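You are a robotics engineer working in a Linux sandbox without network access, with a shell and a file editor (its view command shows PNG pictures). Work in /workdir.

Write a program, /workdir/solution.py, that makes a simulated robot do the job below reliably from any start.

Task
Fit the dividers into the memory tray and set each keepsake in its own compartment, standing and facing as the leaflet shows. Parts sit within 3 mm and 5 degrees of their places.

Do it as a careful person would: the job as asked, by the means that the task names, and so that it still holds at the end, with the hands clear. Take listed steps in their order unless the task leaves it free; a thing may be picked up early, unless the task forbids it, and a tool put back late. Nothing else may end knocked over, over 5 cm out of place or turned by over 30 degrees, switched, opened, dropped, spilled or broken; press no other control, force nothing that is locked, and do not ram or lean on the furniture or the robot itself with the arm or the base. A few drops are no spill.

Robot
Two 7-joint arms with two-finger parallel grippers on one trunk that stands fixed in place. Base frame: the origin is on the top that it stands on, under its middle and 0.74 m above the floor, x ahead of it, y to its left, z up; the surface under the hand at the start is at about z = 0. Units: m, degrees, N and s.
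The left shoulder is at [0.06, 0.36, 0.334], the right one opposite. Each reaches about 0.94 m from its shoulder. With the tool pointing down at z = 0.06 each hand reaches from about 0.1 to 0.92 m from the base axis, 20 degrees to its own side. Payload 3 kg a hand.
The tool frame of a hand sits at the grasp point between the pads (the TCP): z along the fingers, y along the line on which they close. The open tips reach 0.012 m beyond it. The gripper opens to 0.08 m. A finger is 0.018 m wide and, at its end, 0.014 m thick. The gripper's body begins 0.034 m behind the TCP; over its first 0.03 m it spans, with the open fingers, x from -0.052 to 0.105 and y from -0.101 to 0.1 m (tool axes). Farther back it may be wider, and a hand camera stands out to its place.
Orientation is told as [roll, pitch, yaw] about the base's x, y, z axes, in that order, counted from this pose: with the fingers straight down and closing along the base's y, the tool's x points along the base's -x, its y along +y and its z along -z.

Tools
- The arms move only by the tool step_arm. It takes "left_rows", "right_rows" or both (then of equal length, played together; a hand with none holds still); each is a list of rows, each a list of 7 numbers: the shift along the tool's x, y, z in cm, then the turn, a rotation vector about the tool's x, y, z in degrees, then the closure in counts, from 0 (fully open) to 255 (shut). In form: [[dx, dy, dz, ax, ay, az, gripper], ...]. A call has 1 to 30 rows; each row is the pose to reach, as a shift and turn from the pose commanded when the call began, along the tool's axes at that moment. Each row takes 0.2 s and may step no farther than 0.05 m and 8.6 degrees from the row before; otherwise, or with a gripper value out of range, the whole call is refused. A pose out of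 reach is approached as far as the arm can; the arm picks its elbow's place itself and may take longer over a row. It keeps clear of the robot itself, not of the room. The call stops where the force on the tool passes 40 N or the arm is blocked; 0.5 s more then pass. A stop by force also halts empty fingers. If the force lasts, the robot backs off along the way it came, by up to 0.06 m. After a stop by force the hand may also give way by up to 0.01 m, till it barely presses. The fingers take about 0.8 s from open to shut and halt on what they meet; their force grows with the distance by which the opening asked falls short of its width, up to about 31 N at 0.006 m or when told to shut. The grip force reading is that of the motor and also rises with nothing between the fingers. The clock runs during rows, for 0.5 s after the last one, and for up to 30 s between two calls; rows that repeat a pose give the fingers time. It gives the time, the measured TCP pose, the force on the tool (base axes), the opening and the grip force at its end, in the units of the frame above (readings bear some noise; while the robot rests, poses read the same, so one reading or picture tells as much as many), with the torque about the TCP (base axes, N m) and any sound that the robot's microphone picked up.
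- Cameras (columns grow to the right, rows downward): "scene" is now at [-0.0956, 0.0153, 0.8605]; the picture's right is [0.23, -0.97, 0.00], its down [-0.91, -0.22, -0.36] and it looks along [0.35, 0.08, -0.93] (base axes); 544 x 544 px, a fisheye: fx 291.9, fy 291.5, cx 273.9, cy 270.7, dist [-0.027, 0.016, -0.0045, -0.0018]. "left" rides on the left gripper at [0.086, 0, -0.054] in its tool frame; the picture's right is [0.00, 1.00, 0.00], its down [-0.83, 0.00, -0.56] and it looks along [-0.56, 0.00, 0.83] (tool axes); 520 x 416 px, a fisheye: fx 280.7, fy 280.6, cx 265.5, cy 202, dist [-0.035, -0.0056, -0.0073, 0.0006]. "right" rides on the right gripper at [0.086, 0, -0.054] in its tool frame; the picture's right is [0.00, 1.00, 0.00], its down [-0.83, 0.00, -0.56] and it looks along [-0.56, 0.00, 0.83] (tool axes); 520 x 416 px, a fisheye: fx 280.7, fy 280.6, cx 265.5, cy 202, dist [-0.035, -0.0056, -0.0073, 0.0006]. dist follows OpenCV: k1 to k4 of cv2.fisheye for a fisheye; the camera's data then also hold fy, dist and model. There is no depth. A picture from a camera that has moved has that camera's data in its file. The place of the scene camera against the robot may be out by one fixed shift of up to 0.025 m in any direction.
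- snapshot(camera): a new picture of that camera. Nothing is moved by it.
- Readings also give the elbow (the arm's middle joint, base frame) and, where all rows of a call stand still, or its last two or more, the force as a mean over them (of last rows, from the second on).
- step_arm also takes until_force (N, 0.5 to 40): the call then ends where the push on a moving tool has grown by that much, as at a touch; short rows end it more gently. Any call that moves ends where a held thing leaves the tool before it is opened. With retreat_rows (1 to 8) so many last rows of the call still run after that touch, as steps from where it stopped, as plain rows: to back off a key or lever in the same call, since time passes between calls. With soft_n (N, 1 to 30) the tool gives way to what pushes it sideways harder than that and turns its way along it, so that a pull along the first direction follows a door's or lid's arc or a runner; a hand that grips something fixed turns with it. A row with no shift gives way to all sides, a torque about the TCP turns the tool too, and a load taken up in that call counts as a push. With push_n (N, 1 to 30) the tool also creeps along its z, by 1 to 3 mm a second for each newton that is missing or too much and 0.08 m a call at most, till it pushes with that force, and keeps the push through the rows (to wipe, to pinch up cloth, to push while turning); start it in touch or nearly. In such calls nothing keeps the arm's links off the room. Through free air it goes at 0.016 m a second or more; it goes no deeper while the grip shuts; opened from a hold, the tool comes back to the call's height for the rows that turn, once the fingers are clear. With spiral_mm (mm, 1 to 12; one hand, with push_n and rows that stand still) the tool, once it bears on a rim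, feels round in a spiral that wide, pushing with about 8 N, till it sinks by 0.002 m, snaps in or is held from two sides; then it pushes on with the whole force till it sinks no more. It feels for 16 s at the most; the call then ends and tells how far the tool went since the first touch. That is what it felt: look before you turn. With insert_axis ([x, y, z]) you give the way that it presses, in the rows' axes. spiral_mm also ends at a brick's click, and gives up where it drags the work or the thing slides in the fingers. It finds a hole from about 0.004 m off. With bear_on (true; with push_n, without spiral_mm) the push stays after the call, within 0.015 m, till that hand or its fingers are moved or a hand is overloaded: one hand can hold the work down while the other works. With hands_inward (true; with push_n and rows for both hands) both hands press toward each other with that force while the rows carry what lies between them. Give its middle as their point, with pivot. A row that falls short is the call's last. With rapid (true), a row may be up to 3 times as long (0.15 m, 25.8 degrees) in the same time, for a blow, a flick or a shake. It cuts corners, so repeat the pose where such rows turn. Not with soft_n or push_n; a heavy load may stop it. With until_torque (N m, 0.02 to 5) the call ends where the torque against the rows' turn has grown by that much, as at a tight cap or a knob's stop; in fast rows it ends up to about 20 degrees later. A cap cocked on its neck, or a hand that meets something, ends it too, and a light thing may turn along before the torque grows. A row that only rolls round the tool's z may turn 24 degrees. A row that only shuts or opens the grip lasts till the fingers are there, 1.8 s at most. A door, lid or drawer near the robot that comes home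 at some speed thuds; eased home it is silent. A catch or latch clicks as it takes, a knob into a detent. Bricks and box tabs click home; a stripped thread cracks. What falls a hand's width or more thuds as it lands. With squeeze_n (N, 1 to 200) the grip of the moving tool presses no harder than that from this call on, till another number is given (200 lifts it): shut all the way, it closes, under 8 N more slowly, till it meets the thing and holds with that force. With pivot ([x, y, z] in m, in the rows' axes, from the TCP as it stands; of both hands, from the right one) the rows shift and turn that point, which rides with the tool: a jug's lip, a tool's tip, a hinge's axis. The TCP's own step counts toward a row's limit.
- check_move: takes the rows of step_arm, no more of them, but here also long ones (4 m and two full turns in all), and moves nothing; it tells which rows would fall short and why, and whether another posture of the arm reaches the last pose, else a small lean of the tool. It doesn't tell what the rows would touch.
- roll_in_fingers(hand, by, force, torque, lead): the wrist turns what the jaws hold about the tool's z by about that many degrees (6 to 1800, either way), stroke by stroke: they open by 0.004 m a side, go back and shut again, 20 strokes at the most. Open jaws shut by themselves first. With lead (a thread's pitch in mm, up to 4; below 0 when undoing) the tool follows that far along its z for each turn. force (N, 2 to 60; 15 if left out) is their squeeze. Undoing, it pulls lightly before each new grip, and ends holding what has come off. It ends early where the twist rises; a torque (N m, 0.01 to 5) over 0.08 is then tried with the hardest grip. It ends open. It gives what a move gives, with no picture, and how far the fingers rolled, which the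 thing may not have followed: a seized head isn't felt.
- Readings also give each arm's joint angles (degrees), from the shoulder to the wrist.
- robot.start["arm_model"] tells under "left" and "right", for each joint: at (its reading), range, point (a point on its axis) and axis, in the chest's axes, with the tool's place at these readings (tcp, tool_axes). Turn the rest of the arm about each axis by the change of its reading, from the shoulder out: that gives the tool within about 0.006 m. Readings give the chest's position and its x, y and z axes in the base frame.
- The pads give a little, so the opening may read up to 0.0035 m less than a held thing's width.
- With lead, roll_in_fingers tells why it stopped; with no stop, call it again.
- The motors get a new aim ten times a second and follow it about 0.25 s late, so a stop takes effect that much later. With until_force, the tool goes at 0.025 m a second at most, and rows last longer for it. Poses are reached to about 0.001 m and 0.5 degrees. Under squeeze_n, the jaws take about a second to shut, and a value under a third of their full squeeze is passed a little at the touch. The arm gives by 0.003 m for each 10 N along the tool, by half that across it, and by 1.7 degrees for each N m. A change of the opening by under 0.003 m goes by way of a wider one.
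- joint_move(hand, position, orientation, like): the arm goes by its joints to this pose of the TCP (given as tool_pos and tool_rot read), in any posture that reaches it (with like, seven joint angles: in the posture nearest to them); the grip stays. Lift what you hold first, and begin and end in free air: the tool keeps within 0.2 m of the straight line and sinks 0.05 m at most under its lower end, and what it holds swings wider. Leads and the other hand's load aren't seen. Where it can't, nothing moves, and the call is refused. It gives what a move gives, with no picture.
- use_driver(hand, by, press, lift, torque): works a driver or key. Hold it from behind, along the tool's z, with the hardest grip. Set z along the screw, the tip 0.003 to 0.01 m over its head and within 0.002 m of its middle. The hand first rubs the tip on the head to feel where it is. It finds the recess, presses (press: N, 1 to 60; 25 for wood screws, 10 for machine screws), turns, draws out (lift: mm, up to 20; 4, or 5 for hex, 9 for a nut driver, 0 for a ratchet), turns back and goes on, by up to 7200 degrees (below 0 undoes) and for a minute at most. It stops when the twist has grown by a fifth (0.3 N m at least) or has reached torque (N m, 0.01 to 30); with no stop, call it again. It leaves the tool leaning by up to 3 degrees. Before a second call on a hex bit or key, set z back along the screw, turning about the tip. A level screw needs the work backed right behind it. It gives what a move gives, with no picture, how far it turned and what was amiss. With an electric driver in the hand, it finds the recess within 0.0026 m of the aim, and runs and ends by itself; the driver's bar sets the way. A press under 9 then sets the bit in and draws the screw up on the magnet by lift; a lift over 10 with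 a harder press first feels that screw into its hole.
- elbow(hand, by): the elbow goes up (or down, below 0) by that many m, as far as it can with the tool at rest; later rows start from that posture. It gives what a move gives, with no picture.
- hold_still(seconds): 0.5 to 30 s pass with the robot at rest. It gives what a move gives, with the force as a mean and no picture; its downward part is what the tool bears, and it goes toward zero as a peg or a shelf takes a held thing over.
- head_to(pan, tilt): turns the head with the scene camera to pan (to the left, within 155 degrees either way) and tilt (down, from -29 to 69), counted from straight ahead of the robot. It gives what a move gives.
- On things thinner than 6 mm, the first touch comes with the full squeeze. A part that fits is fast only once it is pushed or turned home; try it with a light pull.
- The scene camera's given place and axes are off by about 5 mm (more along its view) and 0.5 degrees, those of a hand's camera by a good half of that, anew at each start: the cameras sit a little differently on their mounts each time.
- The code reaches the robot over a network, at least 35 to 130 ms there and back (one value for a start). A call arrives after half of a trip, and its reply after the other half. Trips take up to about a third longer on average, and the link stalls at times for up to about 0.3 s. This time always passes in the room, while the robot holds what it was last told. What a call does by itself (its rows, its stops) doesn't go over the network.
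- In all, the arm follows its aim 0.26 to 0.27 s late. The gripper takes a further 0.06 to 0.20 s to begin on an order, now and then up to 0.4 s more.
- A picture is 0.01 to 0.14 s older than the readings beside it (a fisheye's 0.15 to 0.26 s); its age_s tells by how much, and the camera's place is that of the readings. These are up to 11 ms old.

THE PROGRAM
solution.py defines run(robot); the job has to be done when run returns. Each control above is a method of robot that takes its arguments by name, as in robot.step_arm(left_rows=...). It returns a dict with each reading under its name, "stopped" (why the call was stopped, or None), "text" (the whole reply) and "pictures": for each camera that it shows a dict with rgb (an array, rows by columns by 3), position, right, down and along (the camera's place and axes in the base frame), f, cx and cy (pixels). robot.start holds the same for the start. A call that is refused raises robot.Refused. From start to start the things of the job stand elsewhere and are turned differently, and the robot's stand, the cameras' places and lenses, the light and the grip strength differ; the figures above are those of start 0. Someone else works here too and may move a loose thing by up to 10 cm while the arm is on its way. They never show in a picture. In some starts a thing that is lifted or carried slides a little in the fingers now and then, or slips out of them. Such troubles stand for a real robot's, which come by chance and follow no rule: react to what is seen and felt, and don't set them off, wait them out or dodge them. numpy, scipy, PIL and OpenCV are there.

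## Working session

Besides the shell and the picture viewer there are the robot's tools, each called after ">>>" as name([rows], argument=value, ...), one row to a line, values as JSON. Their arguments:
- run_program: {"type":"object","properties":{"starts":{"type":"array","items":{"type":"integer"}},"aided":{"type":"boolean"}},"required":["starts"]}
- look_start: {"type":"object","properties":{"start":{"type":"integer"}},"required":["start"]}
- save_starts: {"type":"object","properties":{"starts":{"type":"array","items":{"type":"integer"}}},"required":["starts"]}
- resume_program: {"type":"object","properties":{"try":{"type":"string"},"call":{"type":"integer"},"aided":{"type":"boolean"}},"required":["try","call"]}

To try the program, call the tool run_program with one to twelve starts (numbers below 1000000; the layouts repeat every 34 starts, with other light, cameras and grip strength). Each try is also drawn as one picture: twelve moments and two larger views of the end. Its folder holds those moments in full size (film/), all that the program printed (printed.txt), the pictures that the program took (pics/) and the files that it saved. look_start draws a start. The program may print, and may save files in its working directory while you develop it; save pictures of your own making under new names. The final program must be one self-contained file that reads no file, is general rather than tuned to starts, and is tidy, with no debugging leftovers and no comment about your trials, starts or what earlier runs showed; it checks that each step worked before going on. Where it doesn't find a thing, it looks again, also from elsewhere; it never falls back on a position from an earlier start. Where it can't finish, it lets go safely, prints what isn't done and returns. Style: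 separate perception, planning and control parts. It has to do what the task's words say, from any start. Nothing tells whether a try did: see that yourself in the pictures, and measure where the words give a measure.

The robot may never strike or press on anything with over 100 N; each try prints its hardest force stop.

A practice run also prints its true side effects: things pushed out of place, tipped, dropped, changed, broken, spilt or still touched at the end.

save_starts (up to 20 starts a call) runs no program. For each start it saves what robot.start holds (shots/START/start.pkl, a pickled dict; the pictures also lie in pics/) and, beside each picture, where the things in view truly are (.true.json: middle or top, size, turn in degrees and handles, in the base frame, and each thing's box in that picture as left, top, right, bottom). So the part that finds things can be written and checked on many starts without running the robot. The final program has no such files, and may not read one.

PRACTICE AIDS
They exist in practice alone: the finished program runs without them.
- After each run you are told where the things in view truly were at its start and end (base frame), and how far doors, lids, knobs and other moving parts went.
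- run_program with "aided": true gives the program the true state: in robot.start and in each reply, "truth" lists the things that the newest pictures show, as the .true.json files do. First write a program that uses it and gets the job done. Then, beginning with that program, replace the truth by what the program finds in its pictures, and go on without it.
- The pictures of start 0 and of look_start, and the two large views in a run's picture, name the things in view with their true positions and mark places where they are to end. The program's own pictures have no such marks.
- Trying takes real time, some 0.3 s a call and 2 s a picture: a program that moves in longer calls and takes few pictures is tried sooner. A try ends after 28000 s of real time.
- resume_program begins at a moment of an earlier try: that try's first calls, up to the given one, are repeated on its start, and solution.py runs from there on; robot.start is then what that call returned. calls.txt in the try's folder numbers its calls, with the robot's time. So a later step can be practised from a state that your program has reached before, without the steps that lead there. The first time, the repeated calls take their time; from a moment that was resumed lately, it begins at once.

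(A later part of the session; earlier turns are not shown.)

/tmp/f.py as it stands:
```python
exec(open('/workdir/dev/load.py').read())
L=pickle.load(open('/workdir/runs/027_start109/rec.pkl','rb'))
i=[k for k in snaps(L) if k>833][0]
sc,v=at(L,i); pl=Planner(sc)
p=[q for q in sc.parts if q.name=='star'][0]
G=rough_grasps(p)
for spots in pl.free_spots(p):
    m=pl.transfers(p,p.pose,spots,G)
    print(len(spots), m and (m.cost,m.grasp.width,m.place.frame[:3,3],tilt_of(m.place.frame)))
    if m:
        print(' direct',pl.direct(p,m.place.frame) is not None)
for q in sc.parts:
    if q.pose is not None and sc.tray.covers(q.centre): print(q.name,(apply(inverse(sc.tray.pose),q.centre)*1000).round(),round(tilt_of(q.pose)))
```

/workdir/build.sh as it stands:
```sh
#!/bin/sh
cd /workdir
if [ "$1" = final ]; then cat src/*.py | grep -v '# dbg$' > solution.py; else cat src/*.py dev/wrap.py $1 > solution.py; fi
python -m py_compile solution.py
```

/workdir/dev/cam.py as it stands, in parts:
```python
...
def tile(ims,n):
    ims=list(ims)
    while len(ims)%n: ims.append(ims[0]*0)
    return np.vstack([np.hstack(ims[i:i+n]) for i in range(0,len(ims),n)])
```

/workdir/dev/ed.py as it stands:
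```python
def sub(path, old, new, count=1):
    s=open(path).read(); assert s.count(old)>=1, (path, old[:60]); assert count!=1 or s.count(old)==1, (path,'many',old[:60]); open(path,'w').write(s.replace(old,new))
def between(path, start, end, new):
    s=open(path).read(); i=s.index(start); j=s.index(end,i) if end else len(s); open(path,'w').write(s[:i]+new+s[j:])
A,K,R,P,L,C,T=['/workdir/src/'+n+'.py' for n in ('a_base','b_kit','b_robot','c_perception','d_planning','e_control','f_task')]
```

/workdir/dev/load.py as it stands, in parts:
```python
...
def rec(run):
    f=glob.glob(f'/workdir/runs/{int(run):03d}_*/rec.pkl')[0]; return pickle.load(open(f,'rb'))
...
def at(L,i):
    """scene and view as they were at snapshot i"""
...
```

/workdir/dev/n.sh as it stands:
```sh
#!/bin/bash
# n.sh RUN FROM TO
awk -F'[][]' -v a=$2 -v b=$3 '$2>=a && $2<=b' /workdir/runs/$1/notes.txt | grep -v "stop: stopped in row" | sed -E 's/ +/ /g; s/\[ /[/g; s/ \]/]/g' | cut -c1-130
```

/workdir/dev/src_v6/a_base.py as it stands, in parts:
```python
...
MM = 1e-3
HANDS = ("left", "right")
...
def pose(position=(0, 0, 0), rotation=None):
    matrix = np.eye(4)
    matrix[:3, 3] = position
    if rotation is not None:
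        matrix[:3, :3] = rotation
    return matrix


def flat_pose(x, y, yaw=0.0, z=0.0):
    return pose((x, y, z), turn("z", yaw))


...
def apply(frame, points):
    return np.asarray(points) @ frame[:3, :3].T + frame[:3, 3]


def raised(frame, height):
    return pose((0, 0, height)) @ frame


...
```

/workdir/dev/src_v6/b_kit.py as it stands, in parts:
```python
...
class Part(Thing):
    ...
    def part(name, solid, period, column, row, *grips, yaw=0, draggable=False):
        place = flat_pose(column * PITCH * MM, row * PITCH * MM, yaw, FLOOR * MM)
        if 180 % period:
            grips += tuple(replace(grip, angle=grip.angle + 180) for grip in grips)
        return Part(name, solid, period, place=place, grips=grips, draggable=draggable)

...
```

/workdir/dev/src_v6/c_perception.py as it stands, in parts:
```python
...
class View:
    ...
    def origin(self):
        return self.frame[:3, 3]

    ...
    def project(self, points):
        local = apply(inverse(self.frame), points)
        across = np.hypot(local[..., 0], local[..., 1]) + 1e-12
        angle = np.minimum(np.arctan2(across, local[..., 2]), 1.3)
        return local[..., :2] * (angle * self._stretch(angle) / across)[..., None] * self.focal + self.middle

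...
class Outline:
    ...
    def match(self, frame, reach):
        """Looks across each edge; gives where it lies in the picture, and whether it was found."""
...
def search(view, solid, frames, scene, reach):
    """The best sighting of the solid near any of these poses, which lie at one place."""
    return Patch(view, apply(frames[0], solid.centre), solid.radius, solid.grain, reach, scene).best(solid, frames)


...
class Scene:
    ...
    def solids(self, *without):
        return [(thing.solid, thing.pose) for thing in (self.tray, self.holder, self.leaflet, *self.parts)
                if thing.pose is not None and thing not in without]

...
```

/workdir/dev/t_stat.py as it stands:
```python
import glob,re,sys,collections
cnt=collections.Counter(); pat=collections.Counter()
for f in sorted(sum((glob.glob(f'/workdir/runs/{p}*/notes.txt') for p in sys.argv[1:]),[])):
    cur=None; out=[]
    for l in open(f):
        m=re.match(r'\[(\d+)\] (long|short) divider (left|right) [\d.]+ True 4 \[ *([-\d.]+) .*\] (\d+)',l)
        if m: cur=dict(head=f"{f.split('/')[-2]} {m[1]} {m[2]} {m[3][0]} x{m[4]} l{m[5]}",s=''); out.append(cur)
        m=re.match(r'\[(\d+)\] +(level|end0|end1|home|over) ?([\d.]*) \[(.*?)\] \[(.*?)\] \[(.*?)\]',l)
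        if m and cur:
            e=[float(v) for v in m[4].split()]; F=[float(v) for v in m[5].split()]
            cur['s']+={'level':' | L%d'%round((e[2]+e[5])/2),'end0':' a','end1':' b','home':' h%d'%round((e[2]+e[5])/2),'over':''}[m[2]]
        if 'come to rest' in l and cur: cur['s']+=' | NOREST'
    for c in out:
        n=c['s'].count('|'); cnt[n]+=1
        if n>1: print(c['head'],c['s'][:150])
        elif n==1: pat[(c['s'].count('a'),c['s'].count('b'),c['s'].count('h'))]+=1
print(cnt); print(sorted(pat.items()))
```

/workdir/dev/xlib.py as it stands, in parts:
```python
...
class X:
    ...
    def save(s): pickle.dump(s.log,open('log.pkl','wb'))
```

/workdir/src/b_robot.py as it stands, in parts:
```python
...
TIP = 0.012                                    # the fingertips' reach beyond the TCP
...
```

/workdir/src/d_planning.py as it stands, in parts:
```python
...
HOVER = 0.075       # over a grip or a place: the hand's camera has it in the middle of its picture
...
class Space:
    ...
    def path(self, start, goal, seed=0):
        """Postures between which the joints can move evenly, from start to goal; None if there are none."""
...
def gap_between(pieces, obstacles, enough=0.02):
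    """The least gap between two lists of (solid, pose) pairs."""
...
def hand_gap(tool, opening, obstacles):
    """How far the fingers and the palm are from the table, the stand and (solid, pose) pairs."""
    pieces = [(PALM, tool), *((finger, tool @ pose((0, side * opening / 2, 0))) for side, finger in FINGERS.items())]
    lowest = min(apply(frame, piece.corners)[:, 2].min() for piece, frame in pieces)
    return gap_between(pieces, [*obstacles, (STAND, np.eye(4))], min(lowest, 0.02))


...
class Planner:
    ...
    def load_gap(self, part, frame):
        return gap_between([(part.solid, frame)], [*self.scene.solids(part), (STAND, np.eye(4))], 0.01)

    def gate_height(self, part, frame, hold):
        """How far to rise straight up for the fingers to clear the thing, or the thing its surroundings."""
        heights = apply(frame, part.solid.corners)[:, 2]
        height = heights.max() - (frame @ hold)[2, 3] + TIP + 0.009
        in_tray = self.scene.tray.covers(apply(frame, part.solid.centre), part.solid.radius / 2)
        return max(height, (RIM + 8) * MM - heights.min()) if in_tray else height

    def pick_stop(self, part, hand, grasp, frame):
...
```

```bash
cd /workdir && export OMP_NUM_THREADS=1 OPENBLAS_NUM_THREADS=1 && cat >> /tmp/f.py <<'E'
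print('load gap now',pl.load_gap(p,p.pose))
for g in sorted(G,key=lambda g:g.cost):
    if hand_gap(p.pose@g.hold,g.width+0.0053,sc.solids(p))>0.0015:
        gh=pl.gate_height(p,p.pose,g.hold)
        print(round(g.cost,1),[pl.pick_stop(p,h,g,p.pose) is not None for h in HANDS],round(hand_gap(p.pose@g.hold,g.width,sc.solids(p)),4),round(gh,4),round(pl.load_gap(p,raised(p.pose,gh)),4))
E
python /tmp/f.py | sed -n 11,20p
```

```text
load gap now 0.0005707647970150942
2.5 [False, False] 0.0031 0.0186 0.0006
2.7 [False, False] 0.0044 0.0156 0.0006
3.3 [False, False] 0.002 0.0216 0.0006
3.4 [False, False] 0.005 0.0186 0.0006
3.6 [False, False] 0.0073 0.0156 0.0006
3.6 [False, False] 0.002 0.0212 0.0006
3.7 [False, False] 0.0046 0.0186 0.0006
3.9 [False, False] 0.0073 0.0156 0.0006
4.0 [False, False] 0.002 0.0209 0.0006
```

```bash
cd /workdir/dev && python - <<'E'
from ed import *
between(L,"        height = heights.max() - (frame @ hold)[2, 3] + TIP + 0.009","    def pick_stop",'''        near = [apply(place, solid.corners)[:, 2].max() for solid, place in self.scene.solids(part)
                if gap_between([(part.solid, frame)], [(solid, place)], 0.005) < 0.005]
        return min(max(heights.max() - (frame @ hold)[2, 3] + TIP + 0.009,
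                       max(near, default=0) - heights.min() + 0.008), HOVER)

''')
E
cd .. && export OMP_NUM_THREADS=1 OPENBLAS_NUM_THREADS=1 && python /tmp/f.py | sed -n 1,8p; (python dev/t_plan.py $(seq 0 16) > /tmp/g1 &  python dev/t_plan.py $(seq 17 33) > /tmp/g2; wait); cat /tmp/g1 /tmp/g2 | grep -i "none\|?"; cat /tmp/g1 /tmp/g2 | awk '{printf "%s ",$NF}'; ./build.sh
```

```text
8 (np.float64(5.0169314826952744), np.float64(0.023382612127177172), array([ 0.381 , -0.0817, -0.0013]), np.float64(0.0))
 direct True
8 (np.float64(4.663759346963393), np.float64(0.023382612127177172), array([ 0.341 ,  0.0383, -0.0013]), np.float64(0.0))
 direct True
8 (np.float64(4.539047816159167), np.float64(0.023382612127177172), array([ 0.3817,  0.041 , -0.0013]), np.float64(0.0))
 direct True
8 (np.float64(5.113051083753672), np.float64(0.023382612127177172), array([ 0.2605, -0.1582, -0.0013]), np.float64(0.0))
 direct True
6 6 5 4 7 8 7 7 3 5 5 4 4 5 4 6 10 5 3 6 8 6 4 5 4 9 4 5 5 6 3 4 10 3 
```

>>> run_program(starts=[144,147,148,152])

```text
start 144: the program ran to its end; ended at 936 s after 700 calls; force stops 0; side effects: none; picture: runs/028_start144/film.png
truly, at the start (base frame, m): memory tray middle [0.41, 0.034, 0.017], turned 177.0 degrees; long divider middle [0.485, 0.318, 0.018], turned -102.0 degrees; long divider middle [0.526, 0.309, 0.018], turned -102.0 degrees; short divider middle [0.362, 0.344, 0.018], turned -102.0 degrees; short divider middle [0.403, 0.335, 0.018], turned -102.0 degrees; short divider middle [0.444, 0.327, 0.018], turned -102.0 degrees; beach photo block middle [0.356, -0.14, 0.009], turned 94.0 degrees; yellow star middle [0.269, 0.204, 0.008], turned 76.0 degrees; toy lighthouse middle [0.278, -0.144, 0.023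], turned -144.0 degrees; toy boat middle [0.509, -0.278, 0.015], turned -89.0 degrees; brass compass middle [0.411, -0.259, 0.008], turned -24.0 degrees; heart keepsake middle [0.093, -0.094, 0.008], turned -133.0 degrees; toy beach hut middle [0.47, -0.397, 0.017], turned -50.0 degrees; sand bottle middle [0.216, -0.232, 0.021], turned 3.0 degrees; sunset photo block middle [0.006, -0.136, 0.009], turned 113.0 degrees; toy pail middle [0.423, -0.191, 0.014], turned -127.0 degrees
truly, at the end (base frame, m): memory tray middle [0.411, 0.037, 0.017], turned 177.0 degrees; long divider middle [0.412, 0.068, 0.022], turned 177.0 degrees; long divider middle [0.409, 0.006, 0.022], turned 177.0 degrees; short divider middle [0.472, 0.034, 0.022], turned -93.0 degrees; short divider middle [0.41, 0.037, 0.022], turned -93.0 degrees; short divider middle [0.349, 0.04, 0.022], turned -93.0 degrees; beach photo block middle [0.499, -0.03, 0.018], turned 177.0 degrees; yellow star middle [0.375, -0.022, 0.018], turned 33.0 degrees; toy lighthouse middle [0.315, -0.02, 0.033], turned -103.0 degrees; toy boat middle [0.503, 0.032, 0.025], turned -1.0 degrees; brass compass middle [0.442, 0.034, 0.018], turned -3.0 degrees; heart keepsake middle [0.379, 0.038, 0.018], turned 176.0 degrees; toy beach hut middle [0.318, 0.042, 0.026], turned -3.0 degrees; sand bottle middle [0.507, 0.094, 0.03], turned 0.0 degrees; sunset photo block middle [0.445, 0.098, 0.018], turned 177.0 degrees; toy pail middle [0.382, 0.102, 0.023], turned -90.0 degrees
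[700] All parts are in their places. | real 682 {'head_to': 0, 'joint_move': 126, 'snapshot': 136, 'step_arm': 339, 'check_move': 7, 'hold_still': 24}

start 147: the program ran to its end; ended at 1016 s after 768 calls; force stops 0; side effects: none; picture: runs/028_start147/film.png
truly, at the start (base frame, m): memory tray middle [0.326, 0.191, 0.017], turned -82.0 degrees; long divider middle [0.467, 0.506, 0.018], turned -73.0 degrees; long divider middle [0.508, 0.518, 0.018], turned -73.0 degrees; short divider middle [0.347, 0.47, 0.018], turned -73.0 degrees; short divider middle [0.387, 0.482, 0.018], turned -73.0 degrees; short divider middle [0.427, 0.494, 0.018], turned -73.0 degrees; beach photo block middle [0.369, -0.11, 0.009], turned -34.0 degrees; yellow star middle [0.527, 0.16, 0.008], turned 61.0 degrees; toy lighthouse middle [0.488, 0.299, 0.023], turned 112.0 degrees; toy boat middle [0.522, -0.148, 0.015], turned -54.0 degrees; brass compass middle [0.422, -0.028, 0.008], turned 35.0 degrees; heart keepsake middle [0.156, 0.214, 0.008], turned -151.0 degrees; toy beach hut middle [0.221, -0.263, 0.017], turned 172.0 degrees; sand bottle middle [0.055, 0.131, 0.021], turned 35.0 degrees; toy pail middle [0.268, -0.01, 0.014], turned 36.0 degrees; tray leaflet middle [0.667, 0.241, 0.133], turned -89.0 degrees
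truly, at the end (base frame, m): memory tray middle [0.326, 0.193, 0.017], turned -82.0 degrees; long divider middle [0.356, 0.198, 0.022], turned -82.0 degrees; long divider middle [0.295, 0.189, 0.022], turned 98.0 degrees; short divider middle [0.317, 0.255, 0.022], turned 8.0 degrees; short divider middle [0.326, 0.193, 0.022], turned -172.0 degrees; short divider middle [0.335, 0.132, 0.022], turned -172.0 degrees; beach photo block middle [0.374, 0.293, 0.018], turned -82.0 degrees; yellow star middle [0.39, 0.173, 0.018], turned 62.0 degrees; toy lighthouse middle [0.4, 0.11, 0.033], turned 97.0 degrees; toy boat middle [0.312, 0.284, 0.025], turned -82.0 degrees; brass compass middle [0.321, 0.224, 0.018], turned 98.0 degrees; heart keepsake middle [0.33, 0.162, 0.018], turned -82.0 degrees; toy beach hut middle [0.34, 0.103, 0.026], turned -82.0 degrees; sand bottle middle [0.25, 0.276, 0.03], turned 44.0 degrees; sunset photo block middle [0.259, 0.216, 0.018], turned -82.0 degrees; toy pail middle [0.269, 0.152, 0.023], turned 62.0 degrees
[768] All parts are in their places. | real 756 {'head_to': 0, 'joint_move': 143, 'snapshot': 145, 'step_arm': 384, 'check_move': 7, 'hold_still': 25}

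start 148: the program ran to its end; ended at 1065 s after 811 calls; force stops 0; side effects: none; picture: runs/028_start148/film.png
truly, at the start (base frame, m): memory tray middle [0.383, 0.209, 0.017], turned -7.0 degrees; long divider middle [0.358, 0.519, 0.018], turned -110.0 degrees; long divider middle [0.398, 0.505, 0.018], turned -110.0 degrees; short divider middle [0.24, 0.561, 0.018], turned -110.0 degrees; short divider middle [0.279, 0.547, 0.018], turned -110.0 degrees; short divider middle [0.319, 0.533, 0.018], turned -110.0 degrees; beach photo block middle [0.443, -0.143, 0.009], turned 171.0 degrees; yellow star middle [0.16, -0.082, 0.008], turned -78.0 degrees; toy lighthouse middle [0.369, 0.008, 0.023], turned 1.0 degrees; toy boat middle [0.271, -0.169, 0.015], turned 160.0 degrees; brass compass middle [0.19, 0.261, 0.008], turned -42.0 degrees; heart keepsake middle [0.206, 0.033, 0.008], turned -34.0 degrees; toy beach hut middle [0.55, -0.004, 0.017], turned 22.0 degrees; sand bottle middle [0.194, 0.113, 0.021], turned 30.0 degrees; sunset photo block middle [0.367, -0.083, 0.009], turned 177.0 degrees; toy pail middle [0.042, 0.12, 0.014], turned 69.0 degrees
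truly, at the end (base frame, m): memory tray middle [0.382, 0.209, 0.017], turned -7.0 degrees; long divider middle [0.379, 0.178, 0.022], turned 173.0 degrees; long divider middle [0.386, 0.24, 0.022], turned -7.0 degrees; short divider middle [0.321, 0.217, 0.022], turned 83.0 degrees; short divider middle [0.383, 0.209, 0.022], turned -97.0 degrees; short divider middle [0.444, 0.202, 0.022], turned -97.0 degrees; beach photo block middle [0.297, 0.282, 0.018], turned -7.0 degrees; yellow star middle [0.422, 0.267, 0.018], turned -79.0 degrees; toy lighthouse middle [0.482, 0.261, 0.033], turned 15.0 degrees; toy boat middle [0.29, 0.22, 0.025], turned -7.0 degrees; brass compass middle [0.351, 0.213, 0.018], turned -97.0 degrees; heart keepsake middle [0.412, 0.205, 0.018], turned -7.0 degrees; toy beach hut middle [0.475, 0.198, 0.026], turned -7.0 degrees; sand bottle middle [0.281, 0.159, 0.03], turned 0.0 degrees; sunset photo block middle [0.344, 0.151, 0.018], turned -7.0 degrees; toy pail middle [0.405, 0.143, 0.023], turned -31.0 degrees
[811] All parts are in their places. | real 792 {'head_to': 0, 'joint_move': 170, 'snapshot': 155, 'step_arm': 362, 'check_move': 8, 'hold_still': 16}

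start 152: the program ran to its end; ended at 1130 s after 807 calls; force stops 0; side effects: none; picture: runs/028_start152/film.png
truly, at the start (base frame, m): memory tray middle [0.286, -0.24, 0.017], turned -90.0 degrees; long divider middle [0.231, 0.073, 0.018], turned -71.0 degrees; long divider middle [0.27, 0.086, 0.018], turned -71.0 degrees; short divider middle [0.111, 0.032, 0.018], turned -71.0 degrees; short divider middle [0.151, 0.046, 0.018], turned -71.0 degrees; short divider middle [0.191, 0.059, 0.018], turned -71.0 degrees; beach photo block middle [0.324, -0.656, 0.009], turned -72.0 degrees; yellow star middle [0.183, -0.517, 0.008], turned 72.0 degrees; toy lighthouse middle [0.359, -0.056, 0.023], turned 65.0 degrees; brass compass middle [0.14, -0.444, 0.008], turned 92.0 degrees; heart keepsake middle [0.107, -0.556, 0.008], turned 101.0 degrees; toy beach hut middle [0.118, -0.184, 0.017], turned 113.0 degrees; sand bottle middle [0.226, -0.612, 0.021], turned -61.0 degrees; sunset photo block middle [0.432, -0.388, 0.009], turned -1.0 degrees; toy pail middle [0.362, -0.485, 0.014], turned -112.0 degrees; tray leaflet middle [0.578, -0.238, 0.133], turned -91.0 degrees
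truly, at the end (base frame, m): memory tray middle [0.283, -0.242, 0.017], turned -90.0 degrees; long divider middle [0.314, -0.243, 0.022], turned -90.0 degrees; long divider middle [0.252, -0.242, 0.022], turned -90.0 degrees; short divider middle [0.283, -0.18, 0.022], turned -1.0 degrees; short divider middle [0.283, -0.242, 0.022], turned 0.0 degrees; short divider middle [0.283, -0.304, 0.022], turned 0.0 degrees; beach photo block middle [0.347, -0.15, 0.018], turned -90.0 degrees; yellow star middle [0.344, -0.274, 0.018], turned 125.0 degrees; toy lighthouse middle [0.344, -0.337, 0.033], turned 65.0 degrees; toy boat middle [0.284, -0.148, 0.025], turned 89.0 degrees; brass compass middle [0.284, -0.211, 0.018], turned -90.0 degrees; heart keepsake middle [0.283, -0.274, 0.018], turned -90.0 degrees; toy beach hut middle [0.282, -0.337, 0.026], turned 89.0 degrees; sand bottle middle [0.222, -0.149, 0.03], turned 17.0 degrees; sunset photo block middle [0.221, -0.21, 0.018], turned -90.0 degrees; toy pail middle [0.22, -0.272, 0.023], turned -120.0 degrees
[807] All parts are in their places. | real 797 {'head_to': 0, 'joint_move': 226, 'snapshot': 139, 'step_arm': 335, 'check_move': 7, 'hold_still': 16}
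```

```bash
cd /workdir && export OMP_NUM_THREADS=1 OPENBLAS_NUM_THREADS=1 && python dev/t_stat.py 028; for r in runs/028_*; do echo "== $r"; grep "offset" $r/notes.txt | awk '{printf "%s ",$NF}'; echo; grep -E "^\[[0-9]+\] [a-z ]+: |travel|view:|nogauge|refused|nudge|False" $r/notes.txt | grep -v "stop:" | cut -c1-140; done
```

```text
028_start144 133 short r x-8. l0  | L24 a a b h23 | L27 a b b h10 h2
028_start147 140 short r x-64. l15  | L23 a a b b h23 | L24 a b h8 h0
Counter({1: 18, 2: 2})
[((1, 1, 1), 7), ((1, 1, 2), 6), ((1, 1, 3), 2), ((1, 2, 2), 1), ((1, 3, 2), 1), ((2, 1, 2), 1)]
== runs/028_start144
0.1 -0.7 -0.5 0.3 0.5 -0.0 
== runs/028_start147
0.9 -1.3 -1.3 0.2 -0.8 -1.1 
[101]    joint_move refused [  9.1   6.4   1.2 148.7 -33.4   7.4 -84.2] [ 33.   7. -23. 146. -81. -21. -63.]
[369] star nudge right 0.7
[471] compass: it lies otherwise than was thought
[506] heart: the arm can't reach there
[533] heart nudge right 0.5
[645] sunset photo right 6.6 False 44 [-6.  0. 19.] 42 42 0
[724] pail nudge right 0.5
== runs/028_start148
-0.4 0.1 -0.5 -1.0 -0.8 
[415]    joint_move refused [  91.6   17.6  -58.2  148.2 -145.   -26.5   14.6] [ 84.  22. -39. 136. -97.  -5. -25.]
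[416]    travel: the right arm didn't get where it was sent
[417]    joint_move refused [  93.3   28.   -47.2  127.8 -122.3  -11.3    6.3] [ 85.  29. -32. 122. -81.   5. -31.]
[418]    travel: the right arm didn't get where it was sent
[419]    joint_move refused [ 110.4   52.7  -64.4  108.  -112.1  -22.    19.6] [ 90.  41. -32. 109. -56.   8. -43.]
[420]    travel: the right arm didn't get where it was sent
[420] boat: the right arm didn't get where it was sent
[422]    joint_move refused [ 99.1  50.1 -58.1  87.7 -93.8 -21.3  69.5] [ 86.  40. -31.  99. -45.   9.  71.]
[468]    joint_move refused [ 71.5  29.9  -3.2 111.3   2.5  38.6  73.7] [ 67.  35.  12. 107. -11.  39. -59.]
[524] heart nudge right 0.5
[626] sunset photo: it isn't where it was
[653]    travel: it slipped out of the fingers
[653] sunset photo: it slipped out of the fingers
[672] sunset photo: it lies otherwise than was thought
[676] sunset photo: it lies otherwise than was thought
[683] sunset photo: it lies otherwise than was thought
[687] sunset photo: it lies otherwise than was thought
[694] sunset photo: it lies otherwise than was thought
[698] sunset photo: it lies otherwise than was thought
[705] sunset photo: it lies otherwise than was thought
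[709] sunset photo: it lies otherwise than was thought
[740] pail nudge right 0.5
== runs/028_start152
0.7 -0.0 -0.1 -0.2 0.1 
[433] compass right 12.4 False 35 [10. 10. 19.] 50 50 0
[445] compass: the fingers didn't get round it
[446] compass right 12.3 False 36 [ 5.  5. 22.] 56 56 0
[534] heart nudge left 0.7
[621] sunset photo: it lies otherwise than was thought
[652] sunset photo nudge left 0.5
[689] pail: the arm can't reach there
[693] pail: the arm can't reach there
[713] pail: it isn't where it was
[760] pail nudge left 1.2
```

View /workdir/runs/028_start144/film.png

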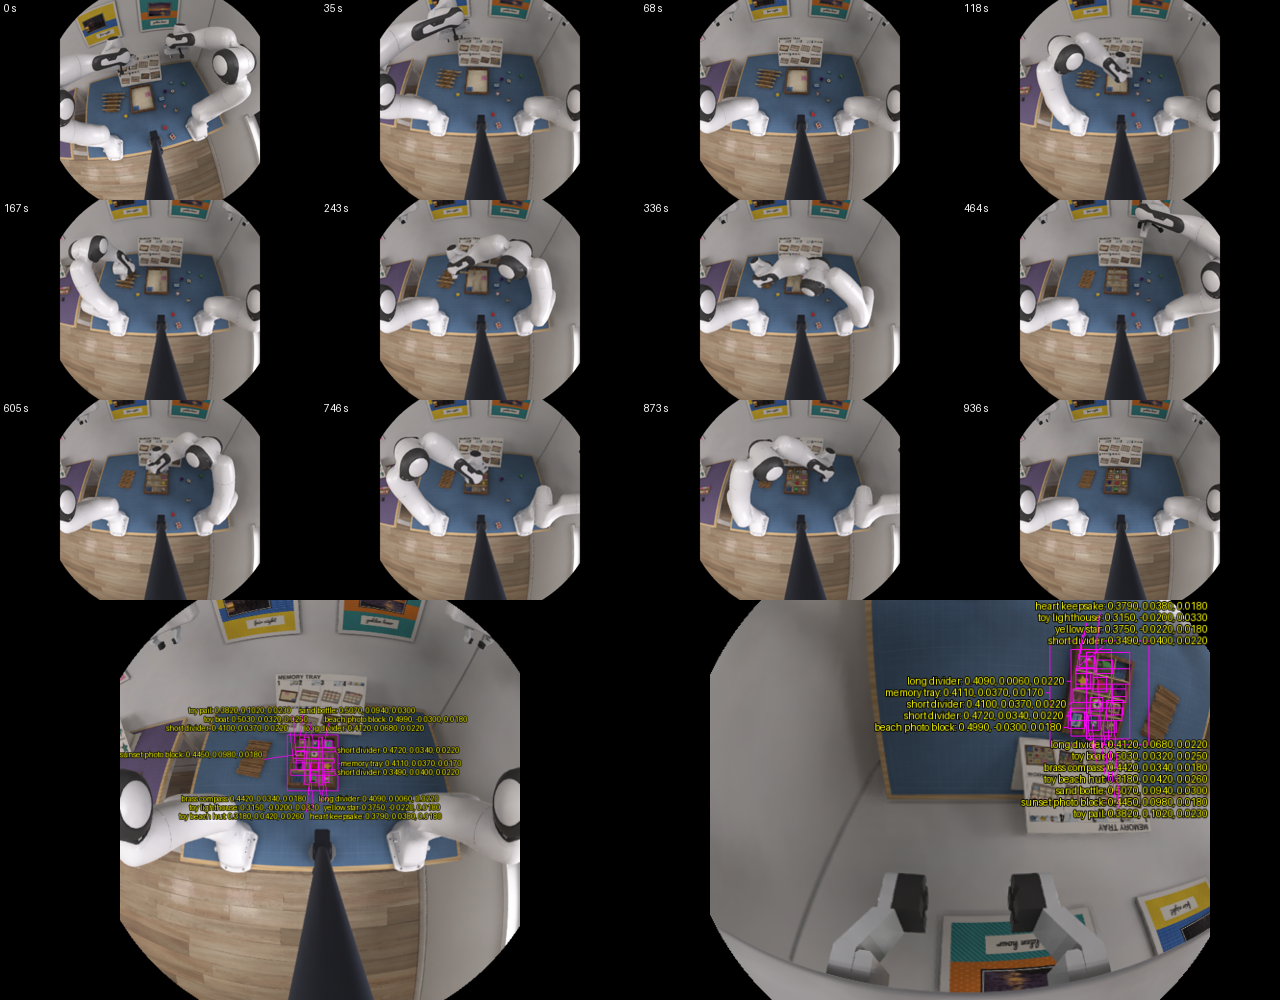

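```bash
cd /workdir && dev/n.sh 028_start148 653 712 | cut -c1-150; echo; dev/n.sh 028_start148 765 800 | cut -c1-150; sed -n '/^def seek/,/^def identify/p' src/c_perception.py | head -120
```

```text
[653] travel: it slipped out of the fingers
[653] sunset photo: it slipped out of the fingers
[656] suspects [(385, 55, 4.5), (250, 338, 1.8), (395, 205, 1.5), (323, 333, 1.4), (343, 283, 1.3), (380, 115, 1.0), (325, 170, 0.
[666] locate sunset photo [390.4 56.3 9.6] -67 tilt 0 c3.5 v1.00 e0.90 4
[666] sunset photo right 4.8 True 44 [0. 0. 19.] 0 0 0
[669] see sunset photo [390.3 56.4 0.] -66.48 c3.7 v1.00 e0.95
[672] see sunset photo [390.1 56.6 0.] 113.39 c2.6 v1.00 e0.72
[672] sunset photo: it lies otherwise than was thought
[673] sunset photo right 4.9 True 44 [0. 0. 19.] 0 0 0
[676] see sunset photo [390.2 56.4 0.] -66.63 c3.7 v1.00 e0.94
[676] sunset photo: it lies otherwise than was thought
[677] sunset photo right 4.8 True 44 [0. 0. 19.] 0 0 0
[680] see sunset photo [390.4 56.2 0.] -66.58 c3.7 v1.00 e0.94
[683] see sunset photo [390.4 55.8 0.] 113.41 c2.6 v1.00 e0.84
[683] sunset photo: it lies otherwise than was thought
[684] sunset photo right 4.9 True 44 [0. 0. 19.] 0 0 0
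[687] see sunset photo [390.1 56.4 0.] -66.48 c3.7 v1.00 e0.93
[687] sunset photo: it lies otherwise than was thought
[688] sunset photo right 4.8 True 44 [0. 0. 19.] 0 0 0
[691] see sunset photo [390. 56.5 0.] -66.51 c3.7 v1.00 e0.94
[694] see sunset photo [390.1 56.4 0.] 113.42 c2.6 v1.00 e0.70
[694] sunset photo: it lies otherwise than was thought
[695] sunset photo right 4.9 True 44 [0. 0. 19.] 0 0 0
[698] see sunset photo [390.2 56.2 0.] -66.52 c3.7 v1.00 e0.94
[698] sunset photo: it lies otherwise than was thought
[699] sunset photo right 4.8 True 44 [0. 0. 19.] 0 0 0
[702] see sunset photo [390.3 56.4 0.] -66.43 c3.7 v1.00 e0.92
[705] see sunset photo [390.1 56.3 0.] 113.3 c2.6 v1.00 e0.77
[705] sunset photo: it lies otherwise than was thought
[706] sunset photo right 4.9 True 44 [0. 0. 19.] 0 0 0
[709] see sunset photo [389.9 56.2 0.] -66.56 c3.7 v1.00 e0.96
[709] sunset photo: it lies otherwise than was thought
[710] pail right 5.4 True 33 [0. 0. 27.] 0 0 0

[766] tray [382.2 208.9] -6.97 0.85
[766] error compass [-0.1 0.1 0.] [0. 0. -0.8] 0.92 0.92
[769] tray [382.1 208.8] -6.97 0.86
[769] error heart [-0.7 -0.1 0.] [0. 0. 0.9] 0.78 0.78
[772] tray [382.3 208.9] -6.97 0.88
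[772] error beach hut [-0. 0.3 0.] [0. 0. 0.5] 0.95 0.95
[775] tray [381.4 208.9] -6.86 0.84
[775] error sand bottle [-0.7 -0.2 0.] [0. 0. 0.] 0.82 0.82
[775] sunset photo right 4.8 True 44 [0. 0. 19.] 0 0 0
[778] see sunset photo [390.2 56.1 0.] -66.36 c3.8 v1.00 e0.93
[781] see sunset photo [390.3 56.1 0.] -66.4 c2.9 v1.00 e0.74
[784] gripped 0.0429 0.044 [-0. -0.4 0.1]
[785] ref [-0.4 0.5 0.] -0.4
[790] tray [381.7 208.6] -6.92 0.78
[790] held [-0.1 -0.1 0.] [-0. 0. -0.1] 0.79 0.79
[793] tray [381.4 208.7] -7.09 0.77
[793] held [-0.2 -0.1 0.] [0. -0.1 -0.1] 0.83 0.83
[796] tray [381.8 208.3] -7.12 0.69
[796] held [-0.4 -0.1 0.2] [0. -0.1 -0.1] 0.85 0.85
[798] down 0.018 [0.4 -0.1 18.1]
def seek(view, thing, frame, scene, reach):
    """The best sighting of the thing within reach of a pose; a standing keepsake may have been turned."""
    yaws = [0] if thing.period == ROUND or thing.solid.is_long or tilt_of(frame) > 1 else range(0, thing.period, 8)
    sighting = search(view, thing.solid, [frame @ flat_pose(0, 0, yaw) for yaw in yaws], scene, reach)
    return sharpen(view, thing.solid, sighting.pose, scene)


def identify(view, thing, frame, scene, reach):
```

```bash
cd /workdir && dev/n.sh 028_start144 133 200 | cut -c1-130 | grep -v "stop:"; echo;  dev/n.sh 028_start147 140 205 | cut -c1-130 | grep -v "stop:"
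```

```text
[133] see short divider [362. 343.7 6.] 77.79 c2.5 v0.92 e0.89
[133] short divider right 2.6 True 4 [-8. 0. 23.] 0 0 0
[140] see short divider [361.9 343.6 6.] 77.74 c2.6 v1.00 e1.00
[143] see short divider [362. 343.7 6.] 77.8 c2.4 v1.00 e1.00
[147] gripped 0.0034 0.004 [-1.2 1. 0.5]
[153] tray [411.1 33.9] 176.89 0.93
[157] level [9.8 6.5 23.4 9.8 7.2 23.7] [-0.2 -0.1 -0.1] [-0.04 -0. -0.02]
[162] gauge [4.5 7.2 20.3 3.1 6.6 43.8] [0.3 -0.1 0.8] [0.04 0. -0.02]
[163] tray [411.2 34.2] 177.01 0.89
[163] offset -0.5
[166] over [1.3 0.8 27.4 0.9 1.1 40.] [-0.7 0.1 -0.1] [-0. 0.02 0.02]
[167] end0 0 [0.7 1.2 22.8 0.3 1.2 34.] [0.5 -0.5 2.] [0. 0.14 -0.05]
[168] end0 2 [1.4 0.9 20.2 1. 1.2 32.2] [-0.5 -0.3 0.2] [-0. 0.01 0.04]
[169] over [-0.6 0.8 18.9 -0.9 1.4 29.2] [3.2 -0.9 0.4] [-0.03 0.05 0.08]
[170] end1 0 [-1.8 1. 21.3 -1.8 1.9 25.] [2.9 -4.1 9.9] [-0.07 -0.05 0.07]
[172] home [-3.4 1.9 22.4 -3.5 0.8 24.1] [-0.6 -0.8 -0.4] [-0.01 0.02 -0.02]
[175] tray [411.1 34.3] 177.02 0.93
[179] level [10.6 6.4 27.5 10.6 7.3 26.8] [0.5 -0.8 0.1] [0. 0. 0.01]
[184] gauge [4. 6.6 19.8 2.4 7.5 44.3] [0.9 -0.1 0.1] [0.01 -0.02 -0.02]
[185] tray [411.3 34.4] 177.01 0.92
[185] offset 0.3
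[188] over [1.6 -0. 27.1 1.2 -0.7 39.7] [0.3 0.1 0.] [-0.01 -0.01 0.02]
[189] end0 0 [1.4 -0.8 19.5 1. -1.5 32.1] [0.8 0. -0.1] [-0.03 0.01 0.]
[190] over [-0.9 -1.2 18.5 -1.1 -1.9 26.8] [3.1 0.8 1.1] [-0.02 -0.03 0.02]
[191] end1 0 [-1.7 -0.6 18.7 -1.7 -1. 21.3] [-0.3 -0.6 1.] [-0. -0.13 -0.03]
[192] end1 2 [-1.6 -0.1 18.3 -1.6 -0.8 19.] [-0.1 1.5 0.2] [0.03 -0.02 0.08]
[193] home [-0.9 -0.1 10.3 -0.9 -0.5 10.7] [-2.1 3.1 1.9] [0.04 -0.04 0.14]
[195] home [0.2 -0.5 1.9 0.2 -1.2 2.3] [-1.5 1.9 0.] [-0.01 0.04 0.07]

[140] see short divider [346.7 470.2 6.] 106.68 c2.4 v0.91 e0.74
[140] short divider right 6.7 True 4 [-64. 0. 23.] 15 15 0
[147] see short divider [345.5 472.1 6.] 106.6 c2.4 v1.00 e0.99
[150] see short divider [345.6 472.1 6.] 106.54 c2.3 v1.00 e0.95
[154] gripped 0.0034 0.004 [-0.7 -0.8 0.5]
[159] tray [325.9 193.2] -81.73 0.85
[163] level [10.7 6.5 23.2 10.7 6.8 23.5] [0.5 0.9 0.4] [-0.01 0. 0.04]
[168] gauge [5.3 7.5 20.9 3.8 7.1 44.4] [0.2 0.5 -1.2] [0.02 -0.03 0.01]
[169] tray [325.4 193.1] -81.67 0.78
[169] offset -1.3
[172] over [2.1 1.3 26.8 1.6 1. 39.4] [-0.4 -0.4 -0.2] [-0.02 0. -0.01]
[173] end0 0 [1.8 1.8 21.5 1.4 1.4 33.1] [0.9 -0.2 1.8] [-0.03 0.17 0.]
[174] end0 2 [1.9 1.4 19.4 1.5 1.4 32.] [-0.1 -0.8 -0.1] [-0.02 0.04 0.06]
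[175] over [-0.9 1.9 19.6 -1.1 1.5 28.5] [3.8 -0.2 0.2] [-0.01 0.14 0.11]
[176] end1 0 [-1.2 2.9 20.5 -1.3 2. 24.4] [1. -1.8 5.6] [-0.02 -0.17 -0.06]
[177] end1 2 [-1.1 3.2 21.8 -1.1 2.2 24.1] [-0.4 1.7 7.6] [0.09 -0.11 0.03]
[179] home [-2.6 1.6 21.8 -2.6 0.6 24.1] [0.2 0.3 0.9] [0.01 0.08 0.01]
[182] tray [325.8 193.2] -81.73 0.85
[186] level [9.6 7.5 25. 9.5 7.7 23.7] [-0. 0.4 0.7] [-0.01 -0.04 -0.01]
[191] gauge [3.5 5.7 19.8 1.9 6.9 44.3] [0.1 0.4 -0.7] [-0. -0.02 0.01]
[192] tray [325. 193.3] -81.65 0.79
[192] offset 0.2
[195] over [2.3 0.6 26.6 2. 0.4 38.2] [0.3 -0.3 0.4] [-0.02 -0.01 0.08]
[196] end0 0 [2.1 0.5 19.3 1.7 -0. 30.9] [-0.4 0.3 0.2] [0.02 -0. 0.]
[197] over [-0.4 0.6 18.6 -0.6 0.2 26.8] [2.4 -0.1 0.8] [-0.02 0.05 0.04]
[198] end1 0 [-0.7 0.2 17.4 -0.7 -0.1 18.1] [1.4 -1.3 0.3] [-0.01 -0.06 0.01]
[199] home [0.2 -0.1 7.9 0.2 -0.3 7.9] [-3.1 0.5 -0.1] [0.01 -0. 0.01]
[201] home [0.2 0.3 0.5 0.2 0.1 -0.2] [-0.4 -0.7 0.5] [0. -0.04 0.01]
```

```bash
cd /workdir && export OMP_NUM_THREADS=1 OPENBLAS_NUM_THREADS=1 && cat > dev/t_flip.py <<'E'
exec(open('/workdir/dev/load.py').read())
import re
ims=[]
NAME=sys.argv[1]
for d in sorted(sum((glob.glob(f'/workdir/runs/{p}*') for p in sys.argv[2:]),[])):
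    if not os.path.exists(d+'/rec.pkl'): continue
    L=pickle.load(open(d+'/rec.pkl','rb')); out=[]
    for line in open(d+'/notes.txt'):
        m=re.match(r'\[(\d+)\]\s+see '+NAME+r' \[(.*)\] (\S+) c',line)
        if not m or L[int(m[1])][0]!='snapshot': continue
        i=int(m[1]); x,y,z=map(float,m[2].split()); 
        if z>1: continue
        sc,v=at(L,i); p=[q for q in sc.parts if q.name==NAME][0]
        f=flat_pose(x*MM,y*MM,float(m[3]))
        s=[search(v,p.solid,[f@flat_pose(0,0,a)],sc.solids(p),0.002) for a in (0,180)]
        if s[0].clarity<1: continue
        out.append(f'{i}:h{v.origin[2]*1000:.0f} {s[0].clarity:.2f}/{s[0].clarity-s[1].clarity:.2f}')
        if len(out)<=2:
            g=np.mgrid[24:-24:-0.4,-24:24:0.4]; P=apply(f,np.stack([g[1],g[0],g[0]*0+17.8],-1).reshape(-1,3)*MM)
            px=v.project(P).reshape(120,120,2).astype(np.float32)
            ims.append(np.clip(cv2.remap(v.rgb.astype(np.float32),px[...,0],px[...,1],cv2.INTER_LINEAR)*1.2,0,255).astype(np.uint8))
    print(os.path.basename(d),*out[:8],flush=True)
    del L
save('m',tile(ims,12))
E
python dev/t_flip.py "sunset photo" 027 028; sed -n '/^class Patch/,/^def find_spots/p' src/c_perception.py | head -130
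```

```text
027_start102 270:h128 3.66/-0.27 273:h75 3.79/-0.16 301:h172 3.66/0.19 304:h118 4.16/0.45
027_start103
027_start104 327:h148 3.53/0.21 331:h148 3.55/0.27 334:h93 3.83/0.26 365:h147 3.65/0.42 368:h92 3.77/0.24
027_start105
027_start106
027_start107
027_start108
027_start109 932:h153 4.00/0.38 937:h153 3.59/0.17 940:h98 3.14/0.08
027_start110 400:h169 3.69/0.33 408:h124 3.42/0.24
027_start111
027_start112 54:h260 3.73/0.18
027_start113 55:h216 3.58/0.15 548:h192 4.06/0.38 566:h192 4.10/0.39 585:h192 4.09/0.41 603:h192 4.08/0.42 621:h192 4.13/0.41 639:h192 4.07/0.41 663:h192 4.03/0.40
028_start144 611:h165 3.79/0.44 614:h111 3.74/0.35
028_start147 648:h187 4.07/0.42 670:h143 3.53/0.19 673:h88 3.77/0.29
028_start148 623:h145 3.94/0.39 642:h144 3.85/0.40 645:h89 3.85/0.27 669:h144 3.69/0.33 672:h88 2.63/0.20 676:h144 3.67/0.33 680:h144 3.67/0.32 683:h89 2.63/0.18
028_start152 36:h259 3.57/0.26 43:h217 2.49/0.06 621:h149 3.93/0.43 625:h149 3.94/0.41 628:h93 3.88/0.34
class Patch:
    """The part of a view round a point, as evidence for each paint against the known scene."""

    def __init__(self, view, centre, radius, grain, reach, scene):
        self.view, self.step = view, max(grain, 0.7 * view.pixel_size(centre))
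        steepness = max(-unit(centre - view.origin)[2], 0.45)
        self.margin = int(np.ceil(reach / self.step))
        half = int(np.ceil(radius / steepness / self.step)) + self.margin
        self.size = 2 * half + 1
        ticks = np.arange(-half, half + 1) * self.step
        points = centre + np.stack(np.meshgrid(ticks, ticks, [0.0], indexing="ij"), axis=-1).reshape(-1, 3)
        pixels = view.project(points)
        self.points, self.rays = points, unit(points - view.origin)
        self.depth, behind, _ = view.trace(pixels, scene)
        costs = view.paint_costs(pixels)
        self.evidence = (costs[np.arange(len(costs)), behind][:, None] - costs).astype(np.float32)
        self.usable = view.usable(pixels) & (behind != HIDDEN)
        self.behind = behind
        self.evidence[~self.usable] = 0

    def render(self, solid, frame):
        """The paint that the solid would show in each cell; -1 where it doesn't show."""
        distance, face = solid.cast(apply(inverse(frame), self.view.origin), self.rays @ frame[:3, :3])
        return np.where(distance < self.depth + 1e-5, solid.paints[face], -1), np.isfinite(distance)

    def judge(self, solid, frame):
        paint, outline = self.render(solid, frame)
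        cells = np.flatnonzero((paint >= 0) & self.usable)
        total = float(self.evidence[cells, paint[cells]].sum())
        return Sighting(frame, total * self.step ** 2, total / max(len(cells), 1),
                        len(cells) / max(outline.sum(), 1))

    def slide(self, solid, frame):
        """The best sighting of the solid when it is shifted over the table."""
        shape, inner = (self.size, self.size), slice(self.margin, self.size - self.margin)
        paint = self.render(solid, frame)[0].reshape(shape)[inner, inner]
        scores = np.zeros((2 * self.margin + 1,) * 2, np.float32)
        for index in np.unique(paint[paint >= 0]):
            scores += cv2.matchTemplate(self.evidence[:, index].reshape(shape),
                                        (paint == index).astype(np.float32), cv2.TM_CCORR)
        cell = np.array(np.unravel_index(scores.argmax(), scores.shape)) - self.margin
        return scores.max(), pose((*cell * self.step, 0)) @ frame

    def weigh(self, solid, frames):
        """The evidence for the solid at each of many poses, as a mean over its surface."""
        points, faces = solid.skin
        sights = carried(frames, points) - self.view.origin
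        lengths = np.linalg.norm(sights, axis=-1)
        facing = -np.sum(sights * (solid.planes[faces, :3] @ np.swapaxes(frames[:, :3, :3], 1, 2)), axis=-1) / lengths
        corner = self.points[0] - self.view.origin
        cells = ((sights[..., :2] * corner[2] / sights[..., 2:] - corner[:2]) / self.step).round().astype(int)
        inside = np.all((cells >= 0) & (cells < self.size), axis=-1)
        cells = cells @ (self.size, 1) * inside
        shown = inside & (facing > 0) & (lengths < self.depth[cells] + 2 * MM)
        return np.mean(self.evidence[cells, solid.paints[faces]].clip(-3, 3) * facing * shown, axis=1)

    def suspects(self, solid):
        """Flat poses at which the solid's paints show where the scene has none, the likeliest first."""
        evidence = self.evidence[:, np.unique(solid.paints)].max(axis=1) * (self.behind != PAPER)
        spread, yaws = ((solid.radius / 2, 0.003), range(0, 180, 3)) if solid.is_long else ((0.007, 0.007), [0])
        ticks = self.step * np.arange(-(half := int(2 * spread[0] / self.step)), half + 1)
        offsets = np.stack(np.meshgrid(ticks, ticks, indexing="ij"), axis=-1)
        kernels = [np.exp(-np.sum((offsets @ turn("z", yaw)[:2, :2] / spread) ** 2, axis=-1) / 2) for yaw in yaws]
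        means = np.array([cv2.filter2D(evidence.reshape(self.size, self.size), -1, kernel / kernel.sum())
                          for kernel in kernels])
        best, turns = means.max(axis=0), means.argmax(axis=0).ravel()
        peaks = np.flatnonzero((best == ndimage.maximum_filter(best, 0.06 / self.step)) & (best > 0.7))
        peaks = peaks[np.argsort(-best.ravel()[peaks])]
        print("  suspects", [(*(self.points[k, :2] * 1000).round().astype(int).tolist(), round(float(best.ravel()[k]), 1)) for k in peaks])  # dbg
        return [pose(self.points[peak], turn("z", yaws[turns[peak]])) for peak in peaks]

    def best(self, solid, frames):
        _, frame = max((self.slide(solid, frame) for frame in frames), key=lambda found: found[0])
        return self.judge(solid, frame)


@dataclass
class Sighting:
    pose: np.ndarray
    evidence: float      # summed over the area
    clarity: float       # evidence for each cell, up to MISFIT
    visible: float       # the share of the thing that is in sight
    edge_share: float = 0.0   # the share of its edges that lie where they should

    @property
    def merit(self):
        return self.evidence * self.edge_share

    def __gt__(self, other):
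        return self.merit > other.merit


def hue_of(colours):
    logs = np.log(colours + DARK)
    return logs - logs.mean(axis=-1, keepdims=True)


class Outline:
    """The edges of a solid that a view should show, and what should lie on either side of each."""

    def __init__(self, view, solid, frame, scene):
        points = apply(frame, solid.edge_points)
        pixels = view.project(points)
        along = unit(view.project(points + 1e-4 * solid.edge_tangents @ frame[:3, :3].T) - pixels)
        across = along[:, ::-1] * [1, -1]
        kept = np.flatnonzero(view.usable(pixels))
        probes = pixels[kept] + np.array([-1.0, 0.0, 1.0])[:, None, None] * across[kept]
        depth, paint, normal = (values.reshape(3, len(kept), *values.shape[1:])
                                for values in view.trace(probes.reshape(-1, 2), [(solid, frame), *scene]))
        looks = COLOURS[paint] * (0.6 + 0.4 * normal[..., 2:])
        flush = (np.sum(normal[0] * normal[2], axis=1) > 0.99) & (np.abs(depth[0] - depth[2]) < 3 * MM)
        creased = (normal[::2, :, 2].max(axis=0) > 0.5) & (np.sum(normal[0] * normal[2], axis=1) < 0.5)
        gap = depth - np.linalg.norm(points[kept] - view.origin, axis=1)
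        shows = ((gap[1] > -0.5 * MM) & (np.abs(gap).min(axis=0) < 2 * MM) & np.all(paint != HIDDEN, axis=0)
                 & ((paint[0] != paint[2]) | creased))
        self.view, self.index = view, kept[shows]
        self.points, self.along, self.across = solid.edge_points[self.index], along[self.index], across[self.index]
        self.hues = hue_of(COLOURS[paint[::2, shows]] * view.camera.tint)
        self.contrast = np.log((looks[2] + DARK) / (looks[0] + DARK))[shows]
        self.reversed_weight = np.where(flush, 0, 0.6)[shows]   # shadows can reverse a step, but not a print's

    def _colours(self, pixels):
        return np.mean([self.view.colours(pixels + side * self.along) for side in (-0.8, 0.8)], axis=0)

    def likeness(self, pixels):
        """From 0 to 1, how much the picture looks like each edge at pixels given for it."""
        sides = np.array([self._colours(pixels + side * self.across) for side in (-1.3, 1.3)])
        step = np.log((sides[1] + DARK) / (sides[0] + DARK))
        amiss = sum(np.sum((hue_of(colours) - hue) ** 2, axis=-1) for colours, hue in zip(sides, self.hues))
        sense = np.where(np.sum(step * self.contrast, axis=-1) > 0, 1, self.reversed_weight)
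```

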